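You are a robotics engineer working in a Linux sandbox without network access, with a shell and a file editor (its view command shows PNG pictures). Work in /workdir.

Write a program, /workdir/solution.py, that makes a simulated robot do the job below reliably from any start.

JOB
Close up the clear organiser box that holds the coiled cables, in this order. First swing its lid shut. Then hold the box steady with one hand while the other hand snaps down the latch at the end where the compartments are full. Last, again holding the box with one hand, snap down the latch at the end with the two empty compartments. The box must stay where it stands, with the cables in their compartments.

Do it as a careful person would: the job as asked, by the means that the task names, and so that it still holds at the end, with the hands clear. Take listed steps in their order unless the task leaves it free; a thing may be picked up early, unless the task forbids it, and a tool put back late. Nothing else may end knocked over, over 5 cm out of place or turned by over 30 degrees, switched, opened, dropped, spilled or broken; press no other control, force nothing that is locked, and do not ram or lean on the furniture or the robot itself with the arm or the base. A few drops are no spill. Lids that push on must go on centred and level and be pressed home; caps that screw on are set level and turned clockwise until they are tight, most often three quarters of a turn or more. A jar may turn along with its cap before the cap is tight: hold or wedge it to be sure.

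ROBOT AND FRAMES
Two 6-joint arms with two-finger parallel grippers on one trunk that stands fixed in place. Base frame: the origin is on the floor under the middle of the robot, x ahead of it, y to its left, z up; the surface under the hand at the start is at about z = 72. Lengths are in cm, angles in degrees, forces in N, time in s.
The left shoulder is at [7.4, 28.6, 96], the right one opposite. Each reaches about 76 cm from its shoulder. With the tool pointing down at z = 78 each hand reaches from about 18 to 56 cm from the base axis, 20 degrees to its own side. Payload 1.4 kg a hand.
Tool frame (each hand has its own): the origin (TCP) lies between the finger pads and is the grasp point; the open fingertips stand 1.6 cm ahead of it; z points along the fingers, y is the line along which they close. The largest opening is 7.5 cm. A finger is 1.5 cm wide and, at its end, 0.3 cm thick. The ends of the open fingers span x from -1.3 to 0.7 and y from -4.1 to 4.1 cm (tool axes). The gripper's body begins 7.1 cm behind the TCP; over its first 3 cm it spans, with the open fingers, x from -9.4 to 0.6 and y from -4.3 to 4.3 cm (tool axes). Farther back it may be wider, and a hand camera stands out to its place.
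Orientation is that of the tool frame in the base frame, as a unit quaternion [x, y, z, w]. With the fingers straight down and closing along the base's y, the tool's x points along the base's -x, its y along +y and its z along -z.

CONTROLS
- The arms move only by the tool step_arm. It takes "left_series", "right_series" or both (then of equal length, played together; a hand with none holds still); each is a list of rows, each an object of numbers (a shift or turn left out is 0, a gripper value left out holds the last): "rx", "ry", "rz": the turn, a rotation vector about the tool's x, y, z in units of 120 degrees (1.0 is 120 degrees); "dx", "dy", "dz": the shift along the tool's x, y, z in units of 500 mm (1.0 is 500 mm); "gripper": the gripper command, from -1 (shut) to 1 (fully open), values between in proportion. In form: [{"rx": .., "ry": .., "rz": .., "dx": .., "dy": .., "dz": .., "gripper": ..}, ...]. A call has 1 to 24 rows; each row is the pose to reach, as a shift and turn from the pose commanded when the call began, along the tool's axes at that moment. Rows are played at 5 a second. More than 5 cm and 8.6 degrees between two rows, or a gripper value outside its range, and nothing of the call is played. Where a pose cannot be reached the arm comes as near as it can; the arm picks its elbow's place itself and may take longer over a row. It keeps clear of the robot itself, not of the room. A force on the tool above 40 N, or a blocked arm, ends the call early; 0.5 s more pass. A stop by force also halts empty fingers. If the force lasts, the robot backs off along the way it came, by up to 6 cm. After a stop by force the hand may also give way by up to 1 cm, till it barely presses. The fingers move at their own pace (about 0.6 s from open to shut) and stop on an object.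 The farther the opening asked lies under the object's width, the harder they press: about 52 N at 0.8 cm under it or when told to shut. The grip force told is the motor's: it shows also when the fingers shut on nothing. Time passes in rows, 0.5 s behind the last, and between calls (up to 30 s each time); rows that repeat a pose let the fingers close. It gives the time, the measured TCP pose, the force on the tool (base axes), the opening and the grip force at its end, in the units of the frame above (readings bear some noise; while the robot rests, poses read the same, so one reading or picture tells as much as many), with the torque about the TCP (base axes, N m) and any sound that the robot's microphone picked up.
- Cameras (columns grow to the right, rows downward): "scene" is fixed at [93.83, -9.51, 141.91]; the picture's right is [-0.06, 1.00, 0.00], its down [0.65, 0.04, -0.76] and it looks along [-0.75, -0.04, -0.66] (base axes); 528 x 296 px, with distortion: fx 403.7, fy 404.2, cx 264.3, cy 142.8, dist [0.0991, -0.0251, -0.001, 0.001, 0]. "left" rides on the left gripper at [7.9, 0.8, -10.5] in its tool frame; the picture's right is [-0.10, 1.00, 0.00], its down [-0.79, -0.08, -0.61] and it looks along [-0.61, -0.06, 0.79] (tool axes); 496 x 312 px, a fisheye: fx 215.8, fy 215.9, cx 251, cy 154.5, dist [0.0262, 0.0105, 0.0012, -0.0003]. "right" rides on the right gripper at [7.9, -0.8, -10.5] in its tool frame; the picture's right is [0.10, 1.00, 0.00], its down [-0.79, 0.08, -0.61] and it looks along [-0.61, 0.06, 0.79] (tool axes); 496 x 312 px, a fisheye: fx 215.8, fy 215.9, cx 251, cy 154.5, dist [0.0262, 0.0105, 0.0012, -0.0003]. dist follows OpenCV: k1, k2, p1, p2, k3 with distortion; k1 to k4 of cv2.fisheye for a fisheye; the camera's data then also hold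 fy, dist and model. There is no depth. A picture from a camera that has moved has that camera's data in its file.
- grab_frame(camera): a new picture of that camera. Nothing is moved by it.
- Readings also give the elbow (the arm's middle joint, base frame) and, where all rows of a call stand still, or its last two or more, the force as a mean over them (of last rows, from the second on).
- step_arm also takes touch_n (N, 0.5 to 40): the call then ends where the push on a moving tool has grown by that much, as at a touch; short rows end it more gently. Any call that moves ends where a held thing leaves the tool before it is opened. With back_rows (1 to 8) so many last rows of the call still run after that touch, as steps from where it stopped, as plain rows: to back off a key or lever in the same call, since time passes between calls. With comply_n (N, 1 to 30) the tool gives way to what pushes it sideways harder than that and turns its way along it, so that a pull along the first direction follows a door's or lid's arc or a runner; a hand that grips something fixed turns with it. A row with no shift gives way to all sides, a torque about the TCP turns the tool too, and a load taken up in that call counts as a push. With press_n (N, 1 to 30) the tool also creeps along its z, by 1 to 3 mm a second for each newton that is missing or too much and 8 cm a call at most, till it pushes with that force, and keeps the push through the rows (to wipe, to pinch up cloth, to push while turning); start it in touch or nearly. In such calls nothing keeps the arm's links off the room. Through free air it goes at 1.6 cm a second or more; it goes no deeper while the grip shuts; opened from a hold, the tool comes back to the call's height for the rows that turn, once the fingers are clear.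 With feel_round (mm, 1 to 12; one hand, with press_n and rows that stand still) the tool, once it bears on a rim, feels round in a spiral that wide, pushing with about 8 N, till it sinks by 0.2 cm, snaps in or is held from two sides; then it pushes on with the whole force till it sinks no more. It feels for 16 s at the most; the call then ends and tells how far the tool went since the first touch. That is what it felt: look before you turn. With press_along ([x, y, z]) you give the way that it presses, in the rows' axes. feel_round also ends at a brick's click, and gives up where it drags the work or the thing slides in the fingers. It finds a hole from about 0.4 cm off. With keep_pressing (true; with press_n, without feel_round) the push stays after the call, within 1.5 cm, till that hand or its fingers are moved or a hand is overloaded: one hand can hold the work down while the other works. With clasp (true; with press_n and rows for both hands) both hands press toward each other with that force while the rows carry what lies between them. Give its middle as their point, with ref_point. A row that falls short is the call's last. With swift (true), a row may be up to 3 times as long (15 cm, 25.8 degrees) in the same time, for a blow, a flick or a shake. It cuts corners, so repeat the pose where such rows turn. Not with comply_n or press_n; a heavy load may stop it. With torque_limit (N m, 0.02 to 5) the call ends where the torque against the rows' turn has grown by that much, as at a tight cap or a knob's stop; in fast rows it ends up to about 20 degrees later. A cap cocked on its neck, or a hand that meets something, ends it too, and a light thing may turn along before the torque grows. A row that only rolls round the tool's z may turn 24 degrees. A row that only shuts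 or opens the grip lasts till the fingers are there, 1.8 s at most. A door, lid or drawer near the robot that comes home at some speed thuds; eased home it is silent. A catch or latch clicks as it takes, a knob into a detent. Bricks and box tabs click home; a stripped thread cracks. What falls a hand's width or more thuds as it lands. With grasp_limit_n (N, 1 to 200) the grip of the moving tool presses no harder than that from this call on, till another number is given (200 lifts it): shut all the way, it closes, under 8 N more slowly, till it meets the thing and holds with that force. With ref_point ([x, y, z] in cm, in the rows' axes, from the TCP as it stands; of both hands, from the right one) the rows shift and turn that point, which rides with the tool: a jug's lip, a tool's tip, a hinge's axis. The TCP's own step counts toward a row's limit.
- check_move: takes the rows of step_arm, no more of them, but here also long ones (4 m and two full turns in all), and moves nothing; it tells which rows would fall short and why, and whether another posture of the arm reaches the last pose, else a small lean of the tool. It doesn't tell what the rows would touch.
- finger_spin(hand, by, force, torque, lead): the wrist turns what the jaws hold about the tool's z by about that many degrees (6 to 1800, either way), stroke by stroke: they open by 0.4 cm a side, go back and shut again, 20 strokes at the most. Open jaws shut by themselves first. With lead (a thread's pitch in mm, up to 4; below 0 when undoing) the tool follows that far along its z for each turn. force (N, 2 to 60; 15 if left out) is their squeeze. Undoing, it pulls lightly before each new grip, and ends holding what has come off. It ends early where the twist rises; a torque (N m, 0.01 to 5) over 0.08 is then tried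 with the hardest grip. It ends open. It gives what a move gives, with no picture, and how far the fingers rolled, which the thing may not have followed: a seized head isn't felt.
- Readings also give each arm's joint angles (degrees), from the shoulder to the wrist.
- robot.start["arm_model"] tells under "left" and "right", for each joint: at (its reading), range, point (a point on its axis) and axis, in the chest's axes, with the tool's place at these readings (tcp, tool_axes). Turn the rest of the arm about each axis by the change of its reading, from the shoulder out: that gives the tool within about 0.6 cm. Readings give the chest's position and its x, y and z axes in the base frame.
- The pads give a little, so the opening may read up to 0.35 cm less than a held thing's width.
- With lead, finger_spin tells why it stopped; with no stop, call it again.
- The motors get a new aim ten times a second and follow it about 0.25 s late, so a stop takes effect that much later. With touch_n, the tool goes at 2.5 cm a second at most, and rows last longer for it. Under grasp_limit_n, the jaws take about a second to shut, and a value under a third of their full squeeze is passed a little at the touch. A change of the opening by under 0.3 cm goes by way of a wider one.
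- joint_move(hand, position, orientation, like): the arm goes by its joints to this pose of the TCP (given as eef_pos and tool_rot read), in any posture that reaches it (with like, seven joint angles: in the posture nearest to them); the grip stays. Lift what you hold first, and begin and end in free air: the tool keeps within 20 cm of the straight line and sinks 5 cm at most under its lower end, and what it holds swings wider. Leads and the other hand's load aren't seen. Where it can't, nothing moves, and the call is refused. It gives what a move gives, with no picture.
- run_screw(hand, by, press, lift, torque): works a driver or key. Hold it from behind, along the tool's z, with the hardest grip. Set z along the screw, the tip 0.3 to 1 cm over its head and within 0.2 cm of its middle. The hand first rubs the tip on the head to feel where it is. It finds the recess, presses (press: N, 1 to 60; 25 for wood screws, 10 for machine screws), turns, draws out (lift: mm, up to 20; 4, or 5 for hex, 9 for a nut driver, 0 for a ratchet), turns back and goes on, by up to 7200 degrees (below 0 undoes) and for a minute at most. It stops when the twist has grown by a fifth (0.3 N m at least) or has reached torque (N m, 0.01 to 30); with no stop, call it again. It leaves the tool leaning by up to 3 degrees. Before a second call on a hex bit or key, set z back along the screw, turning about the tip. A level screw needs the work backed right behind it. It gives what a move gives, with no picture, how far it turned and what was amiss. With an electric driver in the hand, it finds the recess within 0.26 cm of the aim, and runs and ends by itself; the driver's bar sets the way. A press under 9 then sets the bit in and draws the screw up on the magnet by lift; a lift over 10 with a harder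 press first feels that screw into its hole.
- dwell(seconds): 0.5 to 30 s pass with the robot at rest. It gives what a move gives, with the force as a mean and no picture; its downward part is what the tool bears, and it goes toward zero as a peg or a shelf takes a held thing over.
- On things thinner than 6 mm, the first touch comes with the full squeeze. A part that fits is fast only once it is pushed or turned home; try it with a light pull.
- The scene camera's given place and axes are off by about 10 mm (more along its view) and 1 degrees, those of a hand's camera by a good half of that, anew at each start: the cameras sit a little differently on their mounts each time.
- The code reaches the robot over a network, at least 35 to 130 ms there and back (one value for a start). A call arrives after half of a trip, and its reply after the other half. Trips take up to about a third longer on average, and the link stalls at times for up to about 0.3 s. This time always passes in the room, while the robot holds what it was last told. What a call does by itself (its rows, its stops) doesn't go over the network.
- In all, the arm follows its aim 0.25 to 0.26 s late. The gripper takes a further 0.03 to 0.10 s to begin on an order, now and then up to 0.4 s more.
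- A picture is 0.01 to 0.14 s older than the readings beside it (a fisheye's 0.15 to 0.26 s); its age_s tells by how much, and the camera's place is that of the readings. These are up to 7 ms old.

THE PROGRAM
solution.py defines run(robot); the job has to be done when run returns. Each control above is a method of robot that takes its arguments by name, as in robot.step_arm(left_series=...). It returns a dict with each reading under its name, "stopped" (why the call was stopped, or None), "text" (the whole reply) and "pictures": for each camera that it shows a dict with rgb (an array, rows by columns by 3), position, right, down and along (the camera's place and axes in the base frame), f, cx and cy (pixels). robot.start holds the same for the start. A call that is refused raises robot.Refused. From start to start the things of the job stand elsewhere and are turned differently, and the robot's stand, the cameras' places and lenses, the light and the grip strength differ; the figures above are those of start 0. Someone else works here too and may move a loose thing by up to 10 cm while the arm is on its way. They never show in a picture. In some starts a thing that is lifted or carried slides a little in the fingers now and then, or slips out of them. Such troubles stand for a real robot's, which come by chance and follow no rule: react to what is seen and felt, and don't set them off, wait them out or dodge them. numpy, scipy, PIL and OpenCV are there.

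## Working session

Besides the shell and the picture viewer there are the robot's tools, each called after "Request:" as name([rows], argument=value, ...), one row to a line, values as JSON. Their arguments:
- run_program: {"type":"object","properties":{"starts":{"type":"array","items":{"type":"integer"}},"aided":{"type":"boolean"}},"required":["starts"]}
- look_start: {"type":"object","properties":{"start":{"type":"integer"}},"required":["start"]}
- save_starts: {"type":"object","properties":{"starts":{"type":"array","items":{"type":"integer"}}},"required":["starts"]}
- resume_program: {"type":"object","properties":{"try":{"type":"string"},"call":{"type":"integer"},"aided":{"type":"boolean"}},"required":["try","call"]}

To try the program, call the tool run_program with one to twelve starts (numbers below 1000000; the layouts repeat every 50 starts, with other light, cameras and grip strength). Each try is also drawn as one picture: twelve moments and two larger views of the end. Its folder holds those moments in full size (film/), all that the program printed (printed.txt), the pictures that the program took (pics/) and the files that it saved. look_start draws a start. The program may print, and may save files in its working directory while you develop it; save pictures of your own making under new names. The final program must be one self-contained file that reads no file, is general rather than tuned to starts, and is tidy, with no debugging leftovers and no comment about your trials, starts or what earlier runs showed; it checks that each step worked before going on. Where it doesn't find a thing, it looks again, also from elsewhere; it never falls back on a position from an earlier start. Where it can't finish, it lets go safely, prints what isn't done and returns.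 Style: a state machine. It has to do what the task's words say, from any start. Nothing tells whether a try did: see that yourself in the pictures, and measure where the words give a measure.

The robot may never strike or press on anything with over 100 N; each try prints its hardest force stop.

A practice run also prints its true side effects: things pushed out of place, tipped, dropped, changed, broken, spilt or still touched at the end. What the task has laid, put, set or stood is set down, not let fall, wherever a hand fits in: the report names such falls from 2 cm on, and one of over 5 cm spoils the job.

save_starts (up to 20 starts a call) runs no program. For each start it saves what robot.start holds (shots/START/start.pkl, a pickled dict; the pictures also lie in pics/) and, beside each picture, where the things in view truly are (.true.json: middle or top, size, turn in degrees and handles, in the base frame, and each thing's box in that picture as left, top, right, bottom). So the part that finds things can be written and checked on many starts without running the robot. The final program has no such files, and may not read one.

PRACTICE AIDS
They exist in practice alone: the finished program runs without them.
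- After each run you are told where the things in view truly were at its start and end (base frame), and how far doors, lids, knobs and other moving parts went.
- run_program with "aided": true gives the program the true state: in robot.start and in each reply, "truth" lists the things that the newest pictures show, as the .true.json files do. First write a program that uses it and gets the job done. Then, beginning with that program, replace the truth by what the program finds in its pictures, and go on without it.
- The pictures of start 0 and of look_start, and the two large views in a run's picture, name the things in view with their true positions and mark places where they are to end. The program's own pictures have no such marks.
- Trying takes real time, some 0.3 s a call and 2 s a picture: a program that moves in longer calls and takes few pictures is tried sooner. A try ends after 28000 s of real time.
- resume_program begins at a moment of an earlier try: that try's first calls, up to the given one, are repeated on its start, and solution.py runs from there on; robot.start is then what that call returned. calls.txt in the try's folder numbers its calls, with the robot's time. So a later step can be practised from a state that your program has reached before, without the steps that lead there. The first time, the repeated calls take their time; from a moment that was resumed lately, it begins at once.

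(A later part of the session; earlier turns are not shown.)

```bash
cd /workdir; wc -l src/*.py; cat build.sh; cat src/a_base.py src/c_cam.py
```

```text
  119 src/a_base.py
  256 src/b_arm.py
   30 src/c_cam.py
  263 src/d_see.py
  132 src/e_plan.py
  211 src/f_job.py
   25 src/x_block.py
   34 src/x_coll.py
   84 src/x_collect.py
   79 src/x_dev.py
   28 src/x_fric.py
   23 src/x_load.py
 1284 total
cd /workdir/src; cat a_base.py c_cam.py d_see.py b_arm.py e_plan.py f_job.py "$@" > ../solution.py; cd ..; python -c "import ast;ast.parse(open('solution.py').read())"
from itertools import product

import cv2
import numpy as np
from scipy.ndimage import maximum_filter, median_filter
from scipy.spatial.distance import cdist
from scipy.spatial.transform import Rotation
from scipy.stats import theilslopes

SIDES = {"left": 1.0, "right": -1.0}
UP = np.array([0.0, 0.0, 1.0])
BENCH_Z = 72.0
RANDOM = np.random.default_rng(0)

# The box in its own frame (cm): origin on the bench under its middle, x from the latches
# to the hinge, y to the left, z up.
HALF, FOOT, CORNER, DIVIDER = (6.5, 10.15), (6.4, 10.1), 0.7, 3.4
FLOOR, RIM, LID_TOP = 0.05, 2.75, 3.25
HINGE = np.array([6.6, 0.0, 2.7])
LID_EDGE = np.array([-HALF[0], 0.0, 3.0])
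SHUT, UPRIGHT, FLAT = LID_STATES = 0.0, 86.0, 188.0
LATCH_PIVOT = np.array([-6.6, 5.55, 3.07])
FLAP_LENGTH, FLAP_WIDTH, WINDOW = 1.95, 1.9, (0.5, -0.85, -1.4)
FLAP_OPEN, FLUSH_BULGE = 88.0, 0.53

# The hand in its tool frame (cm): the shut fingertips, and balls (x, y, z, radius) round it.
TIP = np.array([0.1, 0.0, 1.6])
HAND_BALLS = np.array([
    [-1.5, 0, -2.5, 2.0], [-3.3, 0, -5.2, 3.4], [-1.5, 3, -8.5, 2.5], [-1.5, -3, -8.5, 2.5],
    [-7, 3, -8.5, 2.5], [-7, -3, -8.5, 2.5], [-4.4, 0, -12.5, 3.8], [-4.4, 0, -17, 4.0],
    [8.3, 0, -11, 2.2], [3, 0, -13, 1.5]])
BALL_RADII = np.r_[HAND_BALLS[:, 3], 6.0, np.full(7, 5.5)]
FINGER_EDGES = np.array([[0, 0.28, -1], [0, -0.28, -1], [-1, 0.1, -1], [-1, -0.1, -1]])

# The joints: spring rate (N m per radian) and the lag that friction leaves (radians).
STIFFNESS = np.array([80.0, 80.0, 80.0, 10.0, 10.0, 10.0])
FRICTION_LAG = np.radians([0.25, 0.65, 0.55, 0.45, 0.35, 0.3])

# With a straighter elbow than this (degrees) the readings of pose and force are unreliable.
LEAST_BEND = 48.0

# The fingertip's ways (cm): from the lid's top edge, and in the box frame for the left latch.
HOOK_LOOKOUT = np.array([-3.0, 0.0, 8.0])
HOOK_STROKE = np.array([[3.5, 0.0, 1.2], [1.2, 0.0, -1.8], [-4.0, 0.0, -2.5]])
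LATCH_LOOKOUT, LATCH_HOVER, LATCH_BELOW, LATCH_TOUCH = np.array([
    [-8.4, 5.55, 8.5], [-8.3, 5.55, 5.0], [-7.6, 5.55, 1.3], [-7.3, 5.55, 1.3]])
APPROACH, CHECK_HEIGHT, CHECK_PLANE = 9.0, 9.0, -8.0

# Places to rest at and to survey the bench from: the left fingertip, its bearing and its tilt.
REST = ((36, 40, 98), 0, 20)
LOOKOUTS = [((33, 24, 100), -35, 30), ((28, 34, 100), -50, 25), ((38, 18, 103), -10, 20)]

# How widely a fit of the box searches: (lean, turn) in degrees and (across, up) in cm.
SURVEY_SPREAD, FINE_SPREAD = (2.0, 2.0, 0.8, 0.8), (1.0, 1.0, 0.5, 0.5)
FIRST_LOOK = [(3.0, 3.0, 2.0, 2.0), (4.0, 4.0, 3.0, 3.0), (4.0, 4.0, 2.0, 2.0), (2.5, 7.0, 6.0, 1.5)]
NEXT_LOOK = [FINE_SPREAD, (1.5, 1.5, 1.0, 1.0)]
GOOD_FIT, LID_SEEN = 0.22, 0.24

# Holding: the force (N), how far off its command may lie (cm), the share that braces the push.
HOLD_FORCE, MAX_GIVE, BRACE = 12.0, 8.4, 0.55
# Snapping: the largest force (N), its dip (degrees), and where the box counts as giving way (cm).
PUSH_FORCE, PUSH_DIP, PUSH_LIMIT = 11.0, 32.0, -6.2

MAX_SETBACKS, MAX_STROKES = 10, 5


class Setback(Exception):
    """A step did not go as planned; the job looks again and repeats it."""


# ---------------------------------------------------------------------------- geometry

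def turn(vector):
    """Rotation matrices for rotation vectors in radians, of any leading shape."""
    vector = np.asarray(vector, float)
    matrices = Rotation.from_rotvec(vector.reshape(-1, 3)).as_matrix()
    return matrices.reshape(vector.shape + (3,))


def about(axis, degrees):
    return turn(np.radians(degrees)[..., None] * np.eye(3)["xyz".index(axis)])


def rotation_vector(matrix):
    vectors = Rotation.from_matrix(matrix.reshape(-1, 3, 3)).as_rotvec()
    return vectors.reshape(matrix.shape[:-1])


def frame(rotation=np.eye(3), position=np.zeros(3)):
    shape = np.broadcast_shapes(np.shape(rotation)[:-2], np.shape(position)[:-1])
    result = np.zeros(shape + (4, 4))
    result[..., :3, :3], result[..., :3, 3], result[..., 3, 3] = rotation, position, 1.0
    return result


def pivot(rotation, centre):
    """The pose that turns about a point."""
    return frame(rotation, centre - rotation @ centre)


def apply(pose, points):
    """Carries points (n, 3) or one point through poses (..., 4, 4)."""
    points = np.asarray(points, float)
    if points.ndim == 1:
        return pose[..., :3, :3] @ points + pose[..., :3, 3]
    return points @ np.swapaxes(pose[..., :3, :3], -1, -2) + pose[..., None, :3, 3]


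def heading(pose):
    return np.degrees(np.arctan2(pose[..., 1, 0], pose[..., 0, 0]))


def grid(*axes):
    return [values.ravel() for values in np.meshgrid(*map(np.asarray, axes), indexing="ij")]


def tool_rotation(bearing, tilt, roll):
    """Fingers down, then leant outward along the bearing, then rolled about themselves."""
    return about("z", bearing) @ about("y", 180.0 - np.asarray(tilt)) @ about("z", roll)

# ---------------------------------------------------------------------------- pictures

def camera_pose(picture):
    axes = np.transpose([picture["right"], picture["down"], picture["along"]])
    return frame(Rotation.from_matrix(axes).as_matrix(), picture["position"])


def series(coefficients, value):
    """1 + c0 v + c1 v^2 + ..."""
    total = 0.0
    for coefficient in coefficients[::-1]:
        total = (total + float(coefficient)) * value
    return 1.0 + total


def project(picture, points):
    """Pixels of points given in the camera's axes."""
    x, y, z = np.moveaxis(points, -1, 0)
    k = picture["dist"]
    if picture["model"] == "fisheye":
        radius = np.hypot(x, y) + 1e-9
        angle = np.arctan2(radius, z)
        scale = angle * series(k, angle * angle) / radius
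    else:
        z = np.maximum(z, 1.0)
        scale = series(k[:2], np.minimum((x * x + y * y) / (z * z), 1.0)) / z
    fx, fy, cx, cy = (float(picture[name]) for name in ("f", "fy", "cx", "cy"))
    return np.stack([fx * x * scale + cx, fy * y * scale + cy], -1)
```

```bash
cd /workdir; cat src/d_see.py
```

```text
class Edges:
    """Samples along straight edges. Each edge is (start, end, ways into the faces it bounds)."""

    def __init__(self, edges, spacing, weight=1.0):
        points, tangents, fins = [], [], []
        for start, end, *ways in edges:
            along = np.subtract(end, start, dtype=float)
            count = max(1, round(np.linalg.norm(along) / spacing))
            points += [start + along * (i + 0.5) / count for i in range(count)]
            tangents += [along / np.linalg.norm(along)] * count
            fins += [[*ways, np.zeros(3)][:2]] * count
        self.weight, self.points, tangents = weight * spacing, np.array(points), np.array(tangents)
        self.pairs = np.float32([*self.points, *(self.points + 0.1 * tangents)])
        self.normals = np.cross(fins, tangents[:, None]).reshape(-1, 3)
        self.levels = (self.normals * np.repeat(self.points, 2, axis=0)).sum(-1)


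def ring(half, z, wall, plate):
    """The edges of a level rectangle that bounds walls (1 above it, -1 below) and a plate."""
    x, y = half
    edges = []
    for side in (-1, 1):
        edges.append(([side * x, CORNER - y, z], [side * x, y - CORNER, z],
                      wall * UP, [-side * plate, 0, 0]))
        edges.append(([CORNER - x, side * y, z], [x - CORNER, side * y, z],
                      wall * UP, [0, -side * plate, 0]))
    return edges


def body_edges():
    x, y = FOOT
    edges = ring(FOOT, FLOOR, 1, 1) + ring(HALF, RIM, -1, 0)
    for z, way in ((FLOOR, UP), (RIM, -UP)):
        edges += [([-x, v, z], [x, v, z], way) for v in (-DIVIDER, DIVIDER)]
        edges += [([0, -y, z], [0, y, z], way)]
    return edges


def lid_edges():
    return ring(HALF, LID_TOP, -1, 1) + ring(HALF, RIM, 1, 0)


def flap_edges():
    """A latch's flap with its window, hanging straight down from its pivot."""
    edges = []
    for half, top, bottom, way in ((FLAP_WIDTH / 2, -0.2, -FLAP_LENGTH, 1), (*WINDOW, -1)):
        edges += [([0, v, top], [0, v, bottom], [0, -v * way, 0]) for v in (-half, half)]
        edges += [([0, -half, bottom], [0, half, bottom], way * UP)]
    return edges + [([0, -half, top], [0, half, top], UP)]


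def finger_edges(opening):
    """The outline of the fingers as the hand's own camera sees it, in the tool frame."""
    edges = []
    for side in (-1, 1):
        def corner(x, y, z):
            return [x, side * (y + opening / 2), z]
        tip, kink = corner(0.55, 0.25, 1.6), corner(0.55, 0.75, -1.2)
        edges += [(corner(0.55, 0, 1.6), tip, -UP), (tip, kink, [0, -side, 0]),
                  (kink, corner(0.55, 2.18, -4.5), [0, -side, 0]),
                  (corner(-0.95, 0, 1.05), corner(-3.6, 0, -3.0), [1, 0, 0])]
    return edges


BODY, LID, FLAP = Edges(body_edges(), 1.0), Edges(lid_edges(), 1.0), Edges(flap_edges(), 0.2, 2.0)
ROUGH_BODY, ROUGH_LID = Edges(body_edges(), 3.3), Edges(lid_edges(), 3.3)
FREE_RIM = Edges([edge for edge in lid_edges() if edge[0][0] < HALF[0]], 1.0)


def lid_frame(angle):
    return pivot(about("y", angle), HINGE)


def flap_frame(end, angle):
    return frame(about("y", angle), LATCH_PIVOT * [1, end, 1])


class View:
    """One picture, prepared for matching edges that are greyer on their inner side."""

    def __init__(self, picture, camera=None, free=None):
        self.picture = picture
        self.camera = camera_pose(picture) if camera is None else camera
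        red, green, blue = np.log(np.float32(picture["rgb"]) + 6).transpose(2, 0, 1)
        self.greyness, self.brightness = green + blue - 2 * red, green
        self.free = np.ones(green.shape, bool) if free is None else free
        self.slopes = {}

    def sample(self, image, points):
        """An image's values at points (n, m, 3) given in the camera's axes; 0 outside it."""
        pixels = np.float32(project(self.picture, points))
        return cv2.remap(np.float32(image), pixels, None, cv2.INTER_LINEAR)

    def slope(self, blur, light):
        """Gradients of greyness plus a share of brightness, cut off softly at length 1."""
        if (blur, light) not in self.slopes:
            free = np.float32(self.free)
            smooth, weight = (cv2.GaussianBlur(image, (0, 0), blur) for image in
                              ((self.greyness + light * self.brightness) * free, free))
            slope = np.dstack(np.gradient(smooth / (weight + 1e-6))[::-1]) * np.hypot(blur, 1.0)
            slope /= np.hypot(np.linalg.norm(slope, axis=-1, keepdims=True), 0.03 * (1 + abs(light)))
            self.slopes[blur, light] = np.float32(np.dstack([slope, free]) * free[..., None])
        return self.slopes[blur, light]

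    def support(self, edges, poses, blur, light):
        """For poses (n, 4, 4) in the camera's axes: the edge length borne out, and that in view.

        Each clear face makes the picture paler, so an edge counts once for each face that
        begins at it, with the sign of the side on which that face appears.
        """
        pairs = project(self.picture, np.float32(apply(poses, edges.pairs)))
        pixels, ahead = np.split(pairs, 2, axis=1)
        slope = cv2.remap(self.slope(blur, light), pixels.copy(), None, cv2.INTER_LINEAR)
        dx, dy = np.moveaxis(ahead - pixels, -1, 0)
        across = (slope[..., 0] * dy - slope[..., 1] * dx) / (np.hypot(dx, dy) + 1e-6)
        eye = -np.einsum("nij,ni->nj", poses[:, :3, :3], poses[:, :3, 3])
        faces = np.sign(edges.levels - eye @ edges.normals.T)
        layers = (faces[:, 0::2] + faces[:, 1::2]) * edges.weight
        return np.sum([layers * across * np.abs(across), np.abs(layers) * slope[..., 2]], -1)


def optimise(score, spread, stages, caution):
    """Differential evolution of offsets round zero. A stage is (size, rounds, *score's settings)."""
    members = RANDOM.normal(size=(stages[0][0], len(spread)))
    for size, rounds, *settings in stages:
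        def merit(offsets):
            return score(offsets * spread, *settings)[0] - caution * (offsets ** 2).sum(-1)

        members, merits = members[:size], merit(members[:size])
        for _ in range(rounds):
            leaders = members[RANDOM.choice(np.argsort(-merits)[:size // 8], size)]
            trials = members + RANDOM.uniform(0.3, 0.9, (size, 1)) * (
                leaders - members + RANDOM.permutation(members) - RANDOM.permutation(members))
            gains = merit(trials) - merits
            members[gains > 0], merits = trials[gains > 0], merits + np.maximum(gains, 0)
        members = members[np.argsort(-merits)]
    found, in_view = score(members[:1] * spread, *settings)[:, 0]
    return members[0] * spread, found, in_view


def nudged(pose, centre, offsets):
    """The pose turned about a centre and shifted by each row of offsets (degrees, cm)."""
    turned = pivot(turn(np.radians(offsets[..., :3])), centre)
    return frame(position=offsets[..., 3:6]) @ turned @ pose


def find_mount(pictures, nominal, opening):
    """The hand camera's pose in the tool frame, from where the open fingers appear."""
    fingers, views = Edges(finger_edges(opening), 0.2), [View(picture) for picture in pictures]

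    def score(offsets, blur):
        tools = np.linalg.inv(nominal) @ nudged(np.eye(4), np.zeros(3), offsets)
        return sum(view.support(fingers, tools, blur, -3.0) for view in views)

    stages = [(400, 2, 4.0), (100, 10, 2.0), (60, 30, 1.0)]
    offsets, _, _ = optimise(score, np.repeat([0.5, 0.45], 3), stages, 0.1 * len(views))
    return np.linalg.inv(nudged(np.eye(4), np.zeros(3), offsets)) @ nominal


def clear_of_fingers(picture, mount):
    """The pixels of a hand camera that show neither its shut fingers nor the lens's rim."""
    half = np.array([[0.55, 0.45, 1.9], [0.55, 0.95, -1.2], [0.55, 2.4, -4.5], [0.55, 2.7, -6.0],
                     [0.55, 4.6, -6.0], [0.55, 4.6, -9.0], [2.0, 3.0, -11.0]])
    outline = project(picture, apply(np.linalg.inv(mount), [*half, *half[::-1] * [1, -1, 1]]))
    mask = np.zeros(picture["rgb"].shape[:2], np.uint8)
    cv2.circle(mask, (round(picture["cx"]), round(picture["cy"])), 238, 1, -1)
    cv2.fillPoly(mask, [np.int32(outline.round())], 0)
    return mask > 0


class Sighting:
    """The box fitted to one view, starting from a guess of its pose in the base frame."""

    WIDE = [(4000, 0, 8.0, 0.0), (600, 6, 8.0, 0.0), (400, 10, 4.0, 0.3)]
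    FINE = [(300, 20, 2.0, 0.5), (100, 35, 1.0, 0.5)]

    def __init__(self, view, guess, centre, spread, lid, flaps):
        self.view, self.flaps = view, flaps
        to_camera = np.linalg.inv(view.camera)

        def score(offsets, blur, light):
            poses = to_camera @ nudged(guess, centre, offsets)
            return self.support(poses, lid + offsets[:, 6], blur, light)

        lean, turned, across, up = spread
        spread = np.array([lean, lean, turned, across, across, up, 3.0 if lid > 20 else 0.2])
        stages = self.WIDE + self.FINE if across > 0.5 else self.FINE
        offsets, self.found, in_view = optimise(score, spread, stages, 2.0)
        self.pose, self.lid = nudged(guess, centre, offsets), lid + offsets[6]
        self.seen, self.quality = to_camera @ self.pose, self.found / max(in_view, 150.0)

    def support(self, poses, lid, blur, light):
        lids = poses @ lid_frame(lid)
        if blur > 2:
            parts = [(ROUGH_BODY, poses), (ROUGH_LID, lids)]
        else:
            parts = [(BODY, poses), (LID, lids)]
            parts += [(FLAP, lids @ flap_frame(*flap)) for flap in self.flaps.items()]
        return sum(self.view.support(*part, blur, light) for part in parts)

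    def shows_lid(self, state):
        """How well the picture bears out the lid's free edges at about that angle."""
        lids = self.seen @ lid_frame(state + np.arange(-8.0, 9.0))
        found, in_view = self.view.support(FREE_RIM, lids, 1.0, 0.5)
        return (found / np.maximum(in_view, 40.0)).max()

    def bulge(self, end):
        """How far a latch stands out from the outline of its wall (cm), seen along that wall."""
        x, y = np.arange(-9.0, -5.2, 0.05), np.arange(-2.0, 9.0, 0.1)
        points = np.transpose(grid(x, y * end, [LATCH_PIVOT[2] - FLAP_LENGTH]))
        strip = self.view.sample(self.view.greyness, apply(self.seen, points).reshape(len(x), len(y), 3))
        outline = x[np.diff(cv2.GaussianBlur(strip, (0, 0), 2.5), axis=0).argmax(0)]
        beside = (y < 1.5) | (y > 7.5)
        wall = np.polyval(theilslopes(outline[beside], y[beside])[:2], y)
        return median_filter(wall - outline, 9)[~beside].max()

    def fullness(self):
        """A vote for the end whose compartments show more fine pattern; the left one is above 0."""
        fine, coarse = (cv2.GaussianBlur(self.view.brightness, (0, 0), blur) for blur in (0.8, 2.0))
        x, y = grid(np.r_[-4.9:-1.4:0.5, 1.4:4.9:0.5], np.r_[5:8.6:0.5])
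        points = np.array([apply(self.seen, np.c_[x, y * end, np.ones_like(x)]) for end in (1, -1)])
        free = self.view.sample(self.view.free, points)
        pattern = (self.view.sample(np.abs(fine - coarse), points) * free).sum(-1) + 1e-6
        left, right = pattern / (free.sum(-1) + 1e-6)
        return np.log(left / right) * free.mean(-1).min() * self.quality ** 2


def best_sighting(view, guess, centre, spreads, lid, flaps):
    """The best of several fits. Lines embossed beside the rim can hold a fit, so it is also slid."""
    def merit(fit):
        moved = apply(guess @ np.linalg.inv(fit.pose), centre) - centre
        return fit.found - 3.0 * np.linalg.norm(moved[:2]) / spreads[0][2]

    fits = [Sighting(view, guess, centre, spread, lid, flaps) for spread in spreads]
    best = max(fits, key=merit).pose
    fits += [Sighting(view, best @ frame(position=[0, slide, 0]), centre, FINE_SPREAD, lid, flaps)
             for slide in (-1.8, 0.0, 1.8)]
    return max(fits, key=merit)


def search_bench(views):
    """Tries the box all over the bench. Gives each view's sighting of it, and the lid's state."""
    axes = np.arange(27.0, 82.0, 1.5), np.arange(-33.0, 34.0, 1.5), np.arange(-75.0, 76.0, 7.5)
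    x, y, turned = grid(*axes)
    boxes = frame(about("z", turned), np.c_[x, y, np.full_like(x, BENCH_Z)])
    parts = [(ROUGH_BODY, np.eye(4))] + [(ROUGH_LID, lid_frame(lid)) for lid in LID_STATES]
    scores = []
    for view in views:
        batches = np.array_split(np.linalg.inv(view.camera) @ boxes, 40)
        body, *lids = (
            np.concatenate([view.support(edges, poses @ part, 3.0, 0.0)[0] for poses in batches])
            for edges, part in parts)
        scores.append(np.maximum(0, body + np.max(lids, 0)).reshape([len(axis) for axis in axes]))
    votes = sum(maximum_filter(score, (5, 5, 3)) ** 3 for score in scores).ravel()
    best = (votes + 0.01 * sum(scores).ravel() ** 3).argmax()
    near = (np.hypot(x - x[best], y - y[best]) < 5) & (np.abs(turned - turned[best]) < 10)
    guesses = [boxes[np.where(near, score.ravel(), -1).argmax()] for score in scores]
    sightings = {lid: [Sighting(view, guess, guess[:3, 3], SURVEY_SPREAD, lid, {})
                       for view, guess in zip(views, guesses)] for lid in LID_STATES}
    shown = {lid: max(one.shows_lid(lid) for one in sightings[lid]) for lid in (UPRIGHT, FLAT)}
    lid = UPRIGHT if shown[UPRIGHT] > LID_SEEN else FLAT if shown[FLAT] > 1.5 * LID_SEEN else SHUT
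    return sightings[lid], lid
```

```bash
cd /workdir; cat src/b_arm.py
```

```text
# -------------------------------------------------------------------------------- arms

class Arm:
    """One arm: its kinematics, its latest readings and the moves of its fingertip."""

    JOINTS = [0, 1, 3, 4, 5, 6]

    def __init__(self, robot, side):
        self.robot, self.side, self.sign = robot, side, SIDES[side]
        start = robot.start
        model = start["arm_model"][side]
        chest = frame(np.transpose(start["chest axes"]), start["chest position"])
        self.zero = np.radians(model["at"])[self.JOINTS]
        self.limits = np.radians(model["range"])[self.JOINTS].T
        self.points = apply(chest, model["point"])[self.JOINTS]
        axes = np.array(model["axis"])[self.JOINTS] @ chest[:3, :3].T
        self.axes = axes / np.linalg.norm(axes, axis=1, keepdims=True)
        self.twists = np.zeros((6, 4, 4))
        self.twists[:, :3, :3] = np.cross(np.eye(3), self.axes[:, None])
        self.twists[:, :3, 3] = np.cross(self.points, self.axes)
        self.twists_squared = self.twists @ self.twists
        tool_axes = Rotation.from_matrix(np.transpose(model["tool_axes"])).as_matrix()
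        self.zero_pose = chest @ frame(tool_axes, model["tcp"])
        self.read(start)
        self.aim = self.joints
        self.rotation = self.pose[:3, :3]
        self.mount = np.linalg.inv(self.pose) @ camera_pose(start["pictures"][side])
        self.partner, self.clicks, self.tried = None, 0, []
        self.at_box, self.way_out = False, []
        self.eye, self.box, self.skew = None, None, np.eye(3)

    def chain(self, joints):
        """The tool pose, and each joint's point and axis, for joint angles (..., 6)."""
        angles = (joints - self.zero)[..., None, None]
        links = np.eye(4) + np.sin(angles) * self.twists + (1 - np.cos(angles)) * self.twists_squared
        for i in range(1, 6):
            links[..., i, :, :] = links[..., i - 1, :, :] @ links[..., i, :, :]
        points = (links[..., :3, :3] @ self.points[..., None])[..., 0] + links[..., :3, 3]
        axes = (links[..., :3, :3] @ self.axes[..., None])[..., 0]
        return links[..., 5, :, :] @ self.zero_pose, points, axes

    def solve(self, rotation, tip, seed):
        """Joint angles that put the fingertip there, and whether they do."""
        goal = frame(rotation, tip)
        joints = np.broadcast_to(seed, goal.shape[:-2] + (6,))
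        for _ in range(40):
            pose, points, axes = self.chain(joints)
            here = apply(pose, TIP)
            twist = np.cross(pose[..., :3, :3], goal[..., :3, :3], axis=-2).sum(-1) / 2
            error = np.concatenate([goal[..., :3, 3] - here, 20 * twist], -1)
            miss = np.linalg.norm(error, axis=-1)
            if miss.max() < 0.005:
                break
            effect = np.concatenate([np.cross(axes, here[..., None, :] - points), 20 * axes], -1)
            normal = effect @ np.swapaxes(effect, -1, -2) + np.eye(6)
            step = np.linalg.solve(normal, effect @ error[..., None])[..., 0]
            step *= 0.4 / np.maximum(0.4, np.abs(step).max(-1, keepdims=True))
            joints = np.clip(joints + step, *self.limits)
        return joints, miss < 0.05

    def seed(self, tip):
        """An elbow-up posture that points at the given place."""
        swing = (self.bearing(tip) - self.bearing(self.points[3])) * self.axes[0, 2]
        return np.r_[self.zero[0] + np.radians(swing), np.radians([30, 70, 60, 90, 0])]

    def bearing(self, point):
        return np.degrees(np.arctan2(*(point - self.points[0])[1::-1]))

    def balls(self, joints):
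        """The centres of balls that enclose the hand and the arm."""
        pose, points, _ = self.chain(joints)
        _, shoulder, elbow, wrist, knuckle, _ = np.split(points, 6, axis=-2)
        forearm = wrist + (elbow - wrist) * np.linspace(0, 1, 5)[:, None]
        upper_arm = elbow + (shoulder - elbow) * np.array([[0.25], [0.5]])
        return np.concatenate([apply(pose, HAND_BALLS[:, :3]), knuckle, forearm, upper_arm], -2)

    def deflection(self, joints, force):
        """How far the joints must be told beyond their place for the tip to exert that force."""
        pose, points, axes = self.chain(joints)
        levers = np.cross(axes, apply(pose, TIP)[..., None, :] - points) / 100
        return levers @ force / STIFFNESS

    def read(self, reply):
        side = self.side
        rotation = Rotation.from_quat(reply[f"{side}_tool_rot"]).as_matrix()
        self.pose = frame(rotation, reply[f"{side}_eef_pos"])
        self.tip = apply(self.pose, TIP)
        self.opening = reply[f"{side}_gripper_width"]
        angles = np.radians(reply[f"{side}_joint angles"])[self.JOINTS]
        self.joints, _ = self.solve(rotation, self.tip, angles)

    def command(self, control, **arguments):
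        """Runs a control and reads both arms. A move that falls short is a setback."""
        reply = getattr(self.robot, control)(**arguments)
        self.read(reply)
        self.partner.read(reply)
        self.clicks += reply["text"].count("click")
        if reply["stopped"]:
            self.aim, self.partner.aim = self.joints, self.partner.joints
            raise Setback(f"the {self.side} arm was stopped: {reply['stopped']}")
        if "out of reach" in reply["text"]:
            self.aim = self.joints
            raise Setback(f"the {self.side} arm fell short of a pose")

    def rows(self, path, **grip):
        """The rows that take the arm through these joint angles."""
        steps = np.linalg.inv(self.chain(self.aim)[0]) @ self.chain(np.array(path))[0]
        turns = np.degrees(rotation_vector(steps[:, :3, :3])) / 120
        values = np.c_[turns, steps[:, :3, 3] / 50].tolist()
        self.aim = path[-1]
        names = ("rx", "ry", "rz", "dx", "dy", "dz")
        return {f"{self.side}_series": [dict(zip(names, row), **grip) for row in values]}

    def play(self, path, **grip):
        for first in range(0, len(path), 24):
            self.command("step_arm", **self.rows(path[first:first + 24], **grip))

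    def set_fingers(self, value):
        self.play([self.aim] * 7, gripper=value)

    def travel(self, rotation, tip):
        """Swings through free air to a new posture."""
        joints, reachable = self.solve(rotation, tip, self.seed(tip))
        if not reachable:
            raise Setback(f"the {self.side} arm cannot reach its next posture")
        self.command("joint_move", hand=self.side, position=(tip - rotation @ TIP).tolist(),
                     orientation=Rotation.from_matrix(rotation).as_quat().tolist(),
                     like=np.insert(np.degrees(joints), 2, 0.0).tolist())
        self.aim, self.rotation = joints, rotation

    def on_own_side(self, tip, bearing, tilt):
        return tool_rotation(self.sign * bearing, tilt, 0), np.multiply(tip, [1, self.sign, 1])

    def park(self, place):
        self.travel(*self.on_own_side(*place))

    def come_near(self, box, rotation, spot, lid, flaps):
        """Goes to a spot above the box and finds the box from there."""
        self.tried.append(rotation)
        self.box, self.at_box = box, True
        self.travel(rotation, apply(box, spot))
        return self.locate(lid, flaps, FIRST_LOOK)

    def glide(self, tip, stride=1.5):
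        """Moves the fingertip along a straight line, leading each joint by its friction lag."""
        count = int(np.ceil(np.linalg.norm(tip - self.tip) / stride + 1e-6))
        line = np.linspace(self.tip, tip, count + 1)[1:]
        path, _ = self.solve(self.rotation, line, self.joints)
        path = path + FRICTION_LAG * np.tanh((path[-1] - self.joints) / np.radians(0.2))
        self.play(np.clip([*path, path[-1]], *self.limits))

    def reach(self, spot, stride, tolerance):
        """Glides to a spot of the box and corrects by the readings. Gives the miss that is left."""
        goal = tip = apply(self.box, spot)
        for _ in range(4):
            self.glide(goal, stride)
            miss = np.linalg.norm(tip - self.tip)
            if miss < tolerance or miss > 1.5:
                break
            goal = goal + 0.4 * (tip - self.tip)
        return miss

    def place(self, spot, stride=1.5, tolerance=0.15):
        miss = self.reach(spot, stride, tolerance)
        if miss > max(tolerance, 0.6):
            raise Setback(f"the {self.side} fingertip stays {miss:.1f} cm off its place")

    def feel_for(self, spot):
        """Lowers the fingertip onto a spot of the lid. Gives how much higher than expected it is."""
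        self.place(spot + 2.0 * UP, tolerance=0.3)
        for height in np.arange(1.0, -3.0, -0.5):
            self.glide(apply(self.box, spot + height * UP))
            if self.spot()[2] > spot[2] + height + 0.6:
                return self.spot()[2] - spot[2]
        raise Setback(f"the {self.side} fingertip does not find the lid")

    def spot(self):
        """Where the fingertip is in the box frame."""
        return apply(np.linalg.inv(self.box), self.tip)

    def ease(self, *goals):
        """Takes the commanded joint angles of this arm, or of both, to goals in small steps."""
        moves = list(zip((self, self.partner), goals))
        count = 1 + int(max(np.abs(goal - arm.aim).max() for arm, goal in moves) / 0.026)
        rows = {}
        for arm, goal in moves:
            rows.update(arm.rows([*np.linspace(arm.aim, goal, count + 1)[1:], goal]))
        self.command("step_arm", **rows)

    def loaded(self, tip, force):
        """The command under which the joints' spring exerts a force (N) at that place."""
        joints, _ = self.solve(self.rotation, tip, self.joints)
        return np.clip(joints + self.deflection(joints, force), *self.limits)

    def hold_force(self, joints, box):
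        """The braced downward force that a posture affords before its command lies too far off."""
        loaded = joints + self.deflection(joints, -UP - BRACE * box[:3, 0])
        give = np.linalg.norm((self.chain(loaded)[0] - self.chain(joints)[0])[:3, 3])
        return min(HOLD_FORCE, MAX_GIVE / give)

    def exerted(self):
        """The fingertip's force as the joints' deflection shows it."""
        per_newton = np.transpose([self.deflection(self.joints, axis) for axis in np.eye(3)])
        return np.linalg.lstsq(per_newton / FRICTION_LAG[:, None],
                               (self.aim - self.joints) / FRICTION_LAG, rcond=None)[0]

    def withdraw(self):
        """Leaves the box by the way noted. If the swing to rest fails, it will begin farther out."""
        while self.way_out:
            self.glide(self.tip + self.way_out.pop(0), 2.5)
        if self.at_box:
            self.way_out = [np.array([0.0, 4.0 * self.sign, 4.0])]
            self.park(REST)
            self.at_box, self.way_out = False, []

    def picture(self):
        self.command("dwell", seconds=0.5)
        return self.robot.grab_frame(camera=self.side)["pictures"][self.side]

    def calibrate(self):
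        """Finds from the open fingers how the hand's camera sits, then shuts them."""
        self.set_fingers(1.0)
        pictures = [self.picture()]
        self.park(LOOKOUTS[0])
        pictures.append(self.picture())
        self.mount = find_mount(pictures, self.mount, self.opening)
        self.set_fingers(-1.0)
        self.eye = View(pictures[0], free=clear_of_fingers(pictures[0], self.mount))

    def view(self):
        """A picture, leaving out what the hand's own fingers or the other arm hide."""
        picture, camera, partner = self.picture(), self.pose @ self.mount, self.partner
        free = np.uint8(self.eye.free)
        centres = apply(np.linalg.inv(camera), partner.balls(partner.joints))
        sizes = picture["f"] * np.arctan(BALL_RADII / np.linalg.norm(centres, axis=1))
        for (column, row), size, depth in zip(project(picture, centres), sizes, centres[:, 2]):
            if depth > 0:
                cv2.circle(free, (round(column), round(row)), round(size), 0, -1)
        return View(picture, camera, free > 0)

    def locate(self, lid, flaps, spreads):
        """Finds the box from the fingertip, so that errors of the arm's readings drop out.

        self.box is where the box lies in terms of these readings; self.skew is how far the
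        hand truly stands turned from them.
        """
        view = self.view()
        guess = pivot(self.skew, self.tip) @ self.box
        sighting = best_sighting(view, guess, self.tip, spreads, lid, flaps)
        skew = sighting.pose[:3, :3] @ self.box[:3, :3].T
        box = pivot(skew.T, self.tip) @ sighting.pose
        if sighting.quality < GOOD_FIT or np.linalg.norm((box - self.box)[:3, 3]) > 7.0:
            raise Setback(f"the {self.side} hand does not see the box where it was")
        self.skew, self.box = skew, box
        return sighting
```

```bash
cd /workdir; cat src/e_plan.py
```

```text
# ---------------------------------------------------------------------------- postures

def postures(arm, box, spots, bearings, tilts, rolls):
    """Tool rotations with which the fingertip reaches all these spots of the box.

    The hand works at the first spot and looks from the last. Gives the rotations, their tilts,
    the joint angles at each spot, and costs for a strained arm, a poor view or a
    rotation that has been tried before.
    """
    tips = apply(box, spots)
    bearing, tilt, roll = grid(bearings, tilts, rolls)
    rotation = tool_rotation(bearing, tilt, roll)
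    joints, reached = arm.solve(rotation, tips[:, None], arm.seed(tips[0]))
    slack = np.degrees(np.minimum(joints - arm.limits[0], arm.limits[1] - joints)).min((0, 2))
    elbow = np.degrees(joints[..., 2])
    lowest = (arm.balls(joints[0])[..., 2] - BALL_RADII)[:, 2:].min(-1)
    floor = min(tips[0, 2], BENCH_Z + LID_TOP) + 1.0
    usable = reached.all(0) & (slack > 7) & (elbow.min(0) > LEAST_BEND) & (lowest > floor)

    cameras = np.linalg.inv(box) @ frame(rotation, tips[-1] - rotation @ TIP) @ arm.mount
    outline = np.transpose(grid(np.linspace(-1, 1, 3) * HALF[0], np.linspace(-1, 1, 5) * HALF[1], [RIM]))
    hidden = 1 - arm.eye.sample(arm.eye.free, apply(np.linalg.inv(cameras), outline)).mean(-1)
    steepness = cameras[:, 2, 3] / np.linalg.norm(cameras[:, :3, 3], axis=1)
    cost = (np.abs(np.degrees(joints[0, :, 4]) - 90) / 60 + 12 * hidden ** 2
            + 3 * np.maximum(0, 0.85 - steepness)
            + np.maximum(0, np.abs(elbow - 103).max(0) - 43) / 10)
    for tried in arm.tried:
        cost += np.exp(-((rotation - tried) ** 2).sum((1, 2)) / 0.2)
    return rotation[usable], tilt[usable], joints[:, usable], cost[usable]


def plan_hook(arms, box, edge):
    """Chooses the hand, its rotation and the part of the lid's top edge to pull on."""
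    options = []
    for arm in arms:
        for across in (0.0, 8.2 * arm.sign):
            spot = edge + [0, across, 0]
            bearings = arm.bearing(apply(box, spot)) + np.array([-15, 0, 15])
            rotations, tilts, joints, cost = postures(
                arm, box, spot + [*HOOK_STROKE[[1, 0, 2]], HOOK_LOOKOUT], bearings,
                np.arange(15, 71, 5), arm.sign * np.arange(0, 91, 15))
            from_hinge = (arm.balls(joints[0]) - apply(box, HINGE)) @ box[:3, :3]
            room = (np.hypot(from_hinge[..., 0], from_hinge[..., 2]) - BALL_RADII)[:, 2:].min(-1)
            cost = cost + np.abs(tilts - 30) / 20 + 0.25 * abs(across) + np.maximum(0, 15 - room) / 2
            options += [(c, arm, rotation, spot) for c, rotation in zip(cost, rotations)]
    if not options:
        raise Setback("the top of the lid is out of reach")
    return min(options, key=lambda option: option[0])[1:]


def push_way(box):
    """The push on a flap, per newton toward the box's wall."""
    return box[:3, 0] - np.tan(np.radians(PUSH_DIP)) * UP


def snapping_postures(arm, box, end):
    """The best ways to meet the flap with the fingertip's flat: rotations, balls and costs."""
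    rotations, tilts, (touch, _, hover), cost = postures(
        arm, box, np.multiply([LATCH_TOUCH, LATCH_LOOKOUT, LATCH_HOVER], [1, end, 1]),
        heading(box) + np.arange(-50, 51, 10), np.arange(20, 61, 5),
        np.outer([1, -1], np.arange(45, 121, 15)).ravel())
    in_box = box[:3, :3].T @ rotations
    edges = FINGER_EDGES @ np.swapaxes(in_box, 1, 2)
    tip_leads = (edges[..., 0].max(-1) < 0.0) & (edges[..., 2].min(-1) > 0.35)
    flatness = np.abs(in_box[:, 0, 1]) / np.linalg.norm(in_box[:, :2, 1], axis=1)
    cost = cost + np.abs(tilts - 30) / 20 + 3 * (1 - flatness)
    best = [i for i in np.argsort(cost) if tip_leads[i]][:150]
    pushing = touch + arm.deflection(touch, 5 * push_way(box))
    return rotations[best], arm.balls(np.stack([hover, pushing], 1)[best]), cost[best]


def holding_postures(arm, box, end):
    """Ways to press on the lid: cost, spot, rotation and the joint angles on the way there.

    A hold that is out of line with the push lets the box turn, so it counts for less.
    """
    rotation, tip = arm.on_own_side(*REST)
    resting, _ = arm.solve(rotation, tip, arm.seed(tip))
    for x, y in zip(*grid([-3.0, -0.5, 2.0, 4.0], [LATCH_PIVOT[1], 3.0, 0.0])):
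        hold = np.array([x, y * end, LID_TOP])
        bearings = arm.bearing(apply(box, hold)) - arm.sign * np.arange(-15, 46, 15)
        rotations, _, joints, costs = postures(
            arm, box, [hold, hold + APPROACH * UP], bearings, np.arange(5, 61, 5),
            arm.sign * np.array([0, 35, 70, 100]))
        for rotation, touch, above, cost in zip(rotations, *joints, costs):
            force = arm.hold_force(touch, box)
            grip = force / np.hypot(1, (LATCH_PIVOT[1] - y) / 6)
            pressing = touch + arm.deflection(touch, -force * (UP + BRACE * box[:3, 0]))
            way = np.array([0.8 * above + 0.2 * resting, above, touch, pressing])
            yield cost / 2 + 3 * (9 / grip) ** 2, hold, rotation, way


def plan_latch(arms, box, end):
    """Shares out snapping and holding between the hands so that they keep apart."""
    least, plan = np.inf, None
    for snapper, holder in (arms, arms[::-1]):
        rotations, balls, costs = snapping_postures(snapper, box, end)
        for strain, hold, rotation, way in holding_postures(holder, box, end):
            if strain + costs.min(initial=np.inf) >= least:
                continue
            apart = cdist(balls.reshape(-1, 3), holder.balls(way).reshape(-1, 3))
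            apart = (apart - np.tile(BALL_RADII, len(way))).min(-1).reshape(balls.shape[:-1])
            gap = (apart - BALL_RADII).min((1, 2))
            total = np.where(gap > 1.0, costs + strain + np.maximum(0, 4 - gap) / 2, np.inf)
            if total.min() < least:
                least, plan = total.min(), (snapper, rotations[total.argmin()], rotation, hold)
    if plan is None:
        raise Setback("the two hands do not fit at the latch")
    return plan


def plan_check(arms, box, end):
    """Chooses a hand, a rotation and a spot from which its camera looks down the latch's wall."""
    latch, options = LATCH_PIVOT * [1, end, 1], []
    spots = np.transpose(grid([-6.0, -3.0, 0.0, 3.0], [2.0 * end, 6.0 * end], [CHECK_HEIGHT]))
    for arm, spot in product(arms, spots):
        rotations, tilts, _, cost = postures(
            arm, box, [spot], heading(box) + np.arange(-60, 61, 15), np.arange(10, 61, 10),
            np.outer([1, -1], np.arange(45, 136, 15)).ravel())
        if not len(cost):
            continue
        cameras = frame(rotations, apply(box, spot) - rotations @ TIP) @ arm.mount
        off_wall = np.abs(apply(np.linalg.inv(box), cameras[:, :3, 3])[:, 0] - CHECK_PLANE)
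        round_flap = latch + np.transpose(grid([-3.0, 0.0, 2.0], [-3.0, 0.0, 3.0], [0.0]))
        in_view = arm.eye.sample(arm.eye.free, apply(np.linalg.inv(cameras) @ box, round_flap))
        cost = cost + off_wall / 2 + 10 * (1 - in_view.mean(-1))
        options += [(c, arm, rotation, spot) for c, rotation in zip(cost, rotations)]
    if not options:
        raise Setback("the hand cannot get above the latch to look at it")
    return min(options, key=lambda option: option[0])[1:]
```

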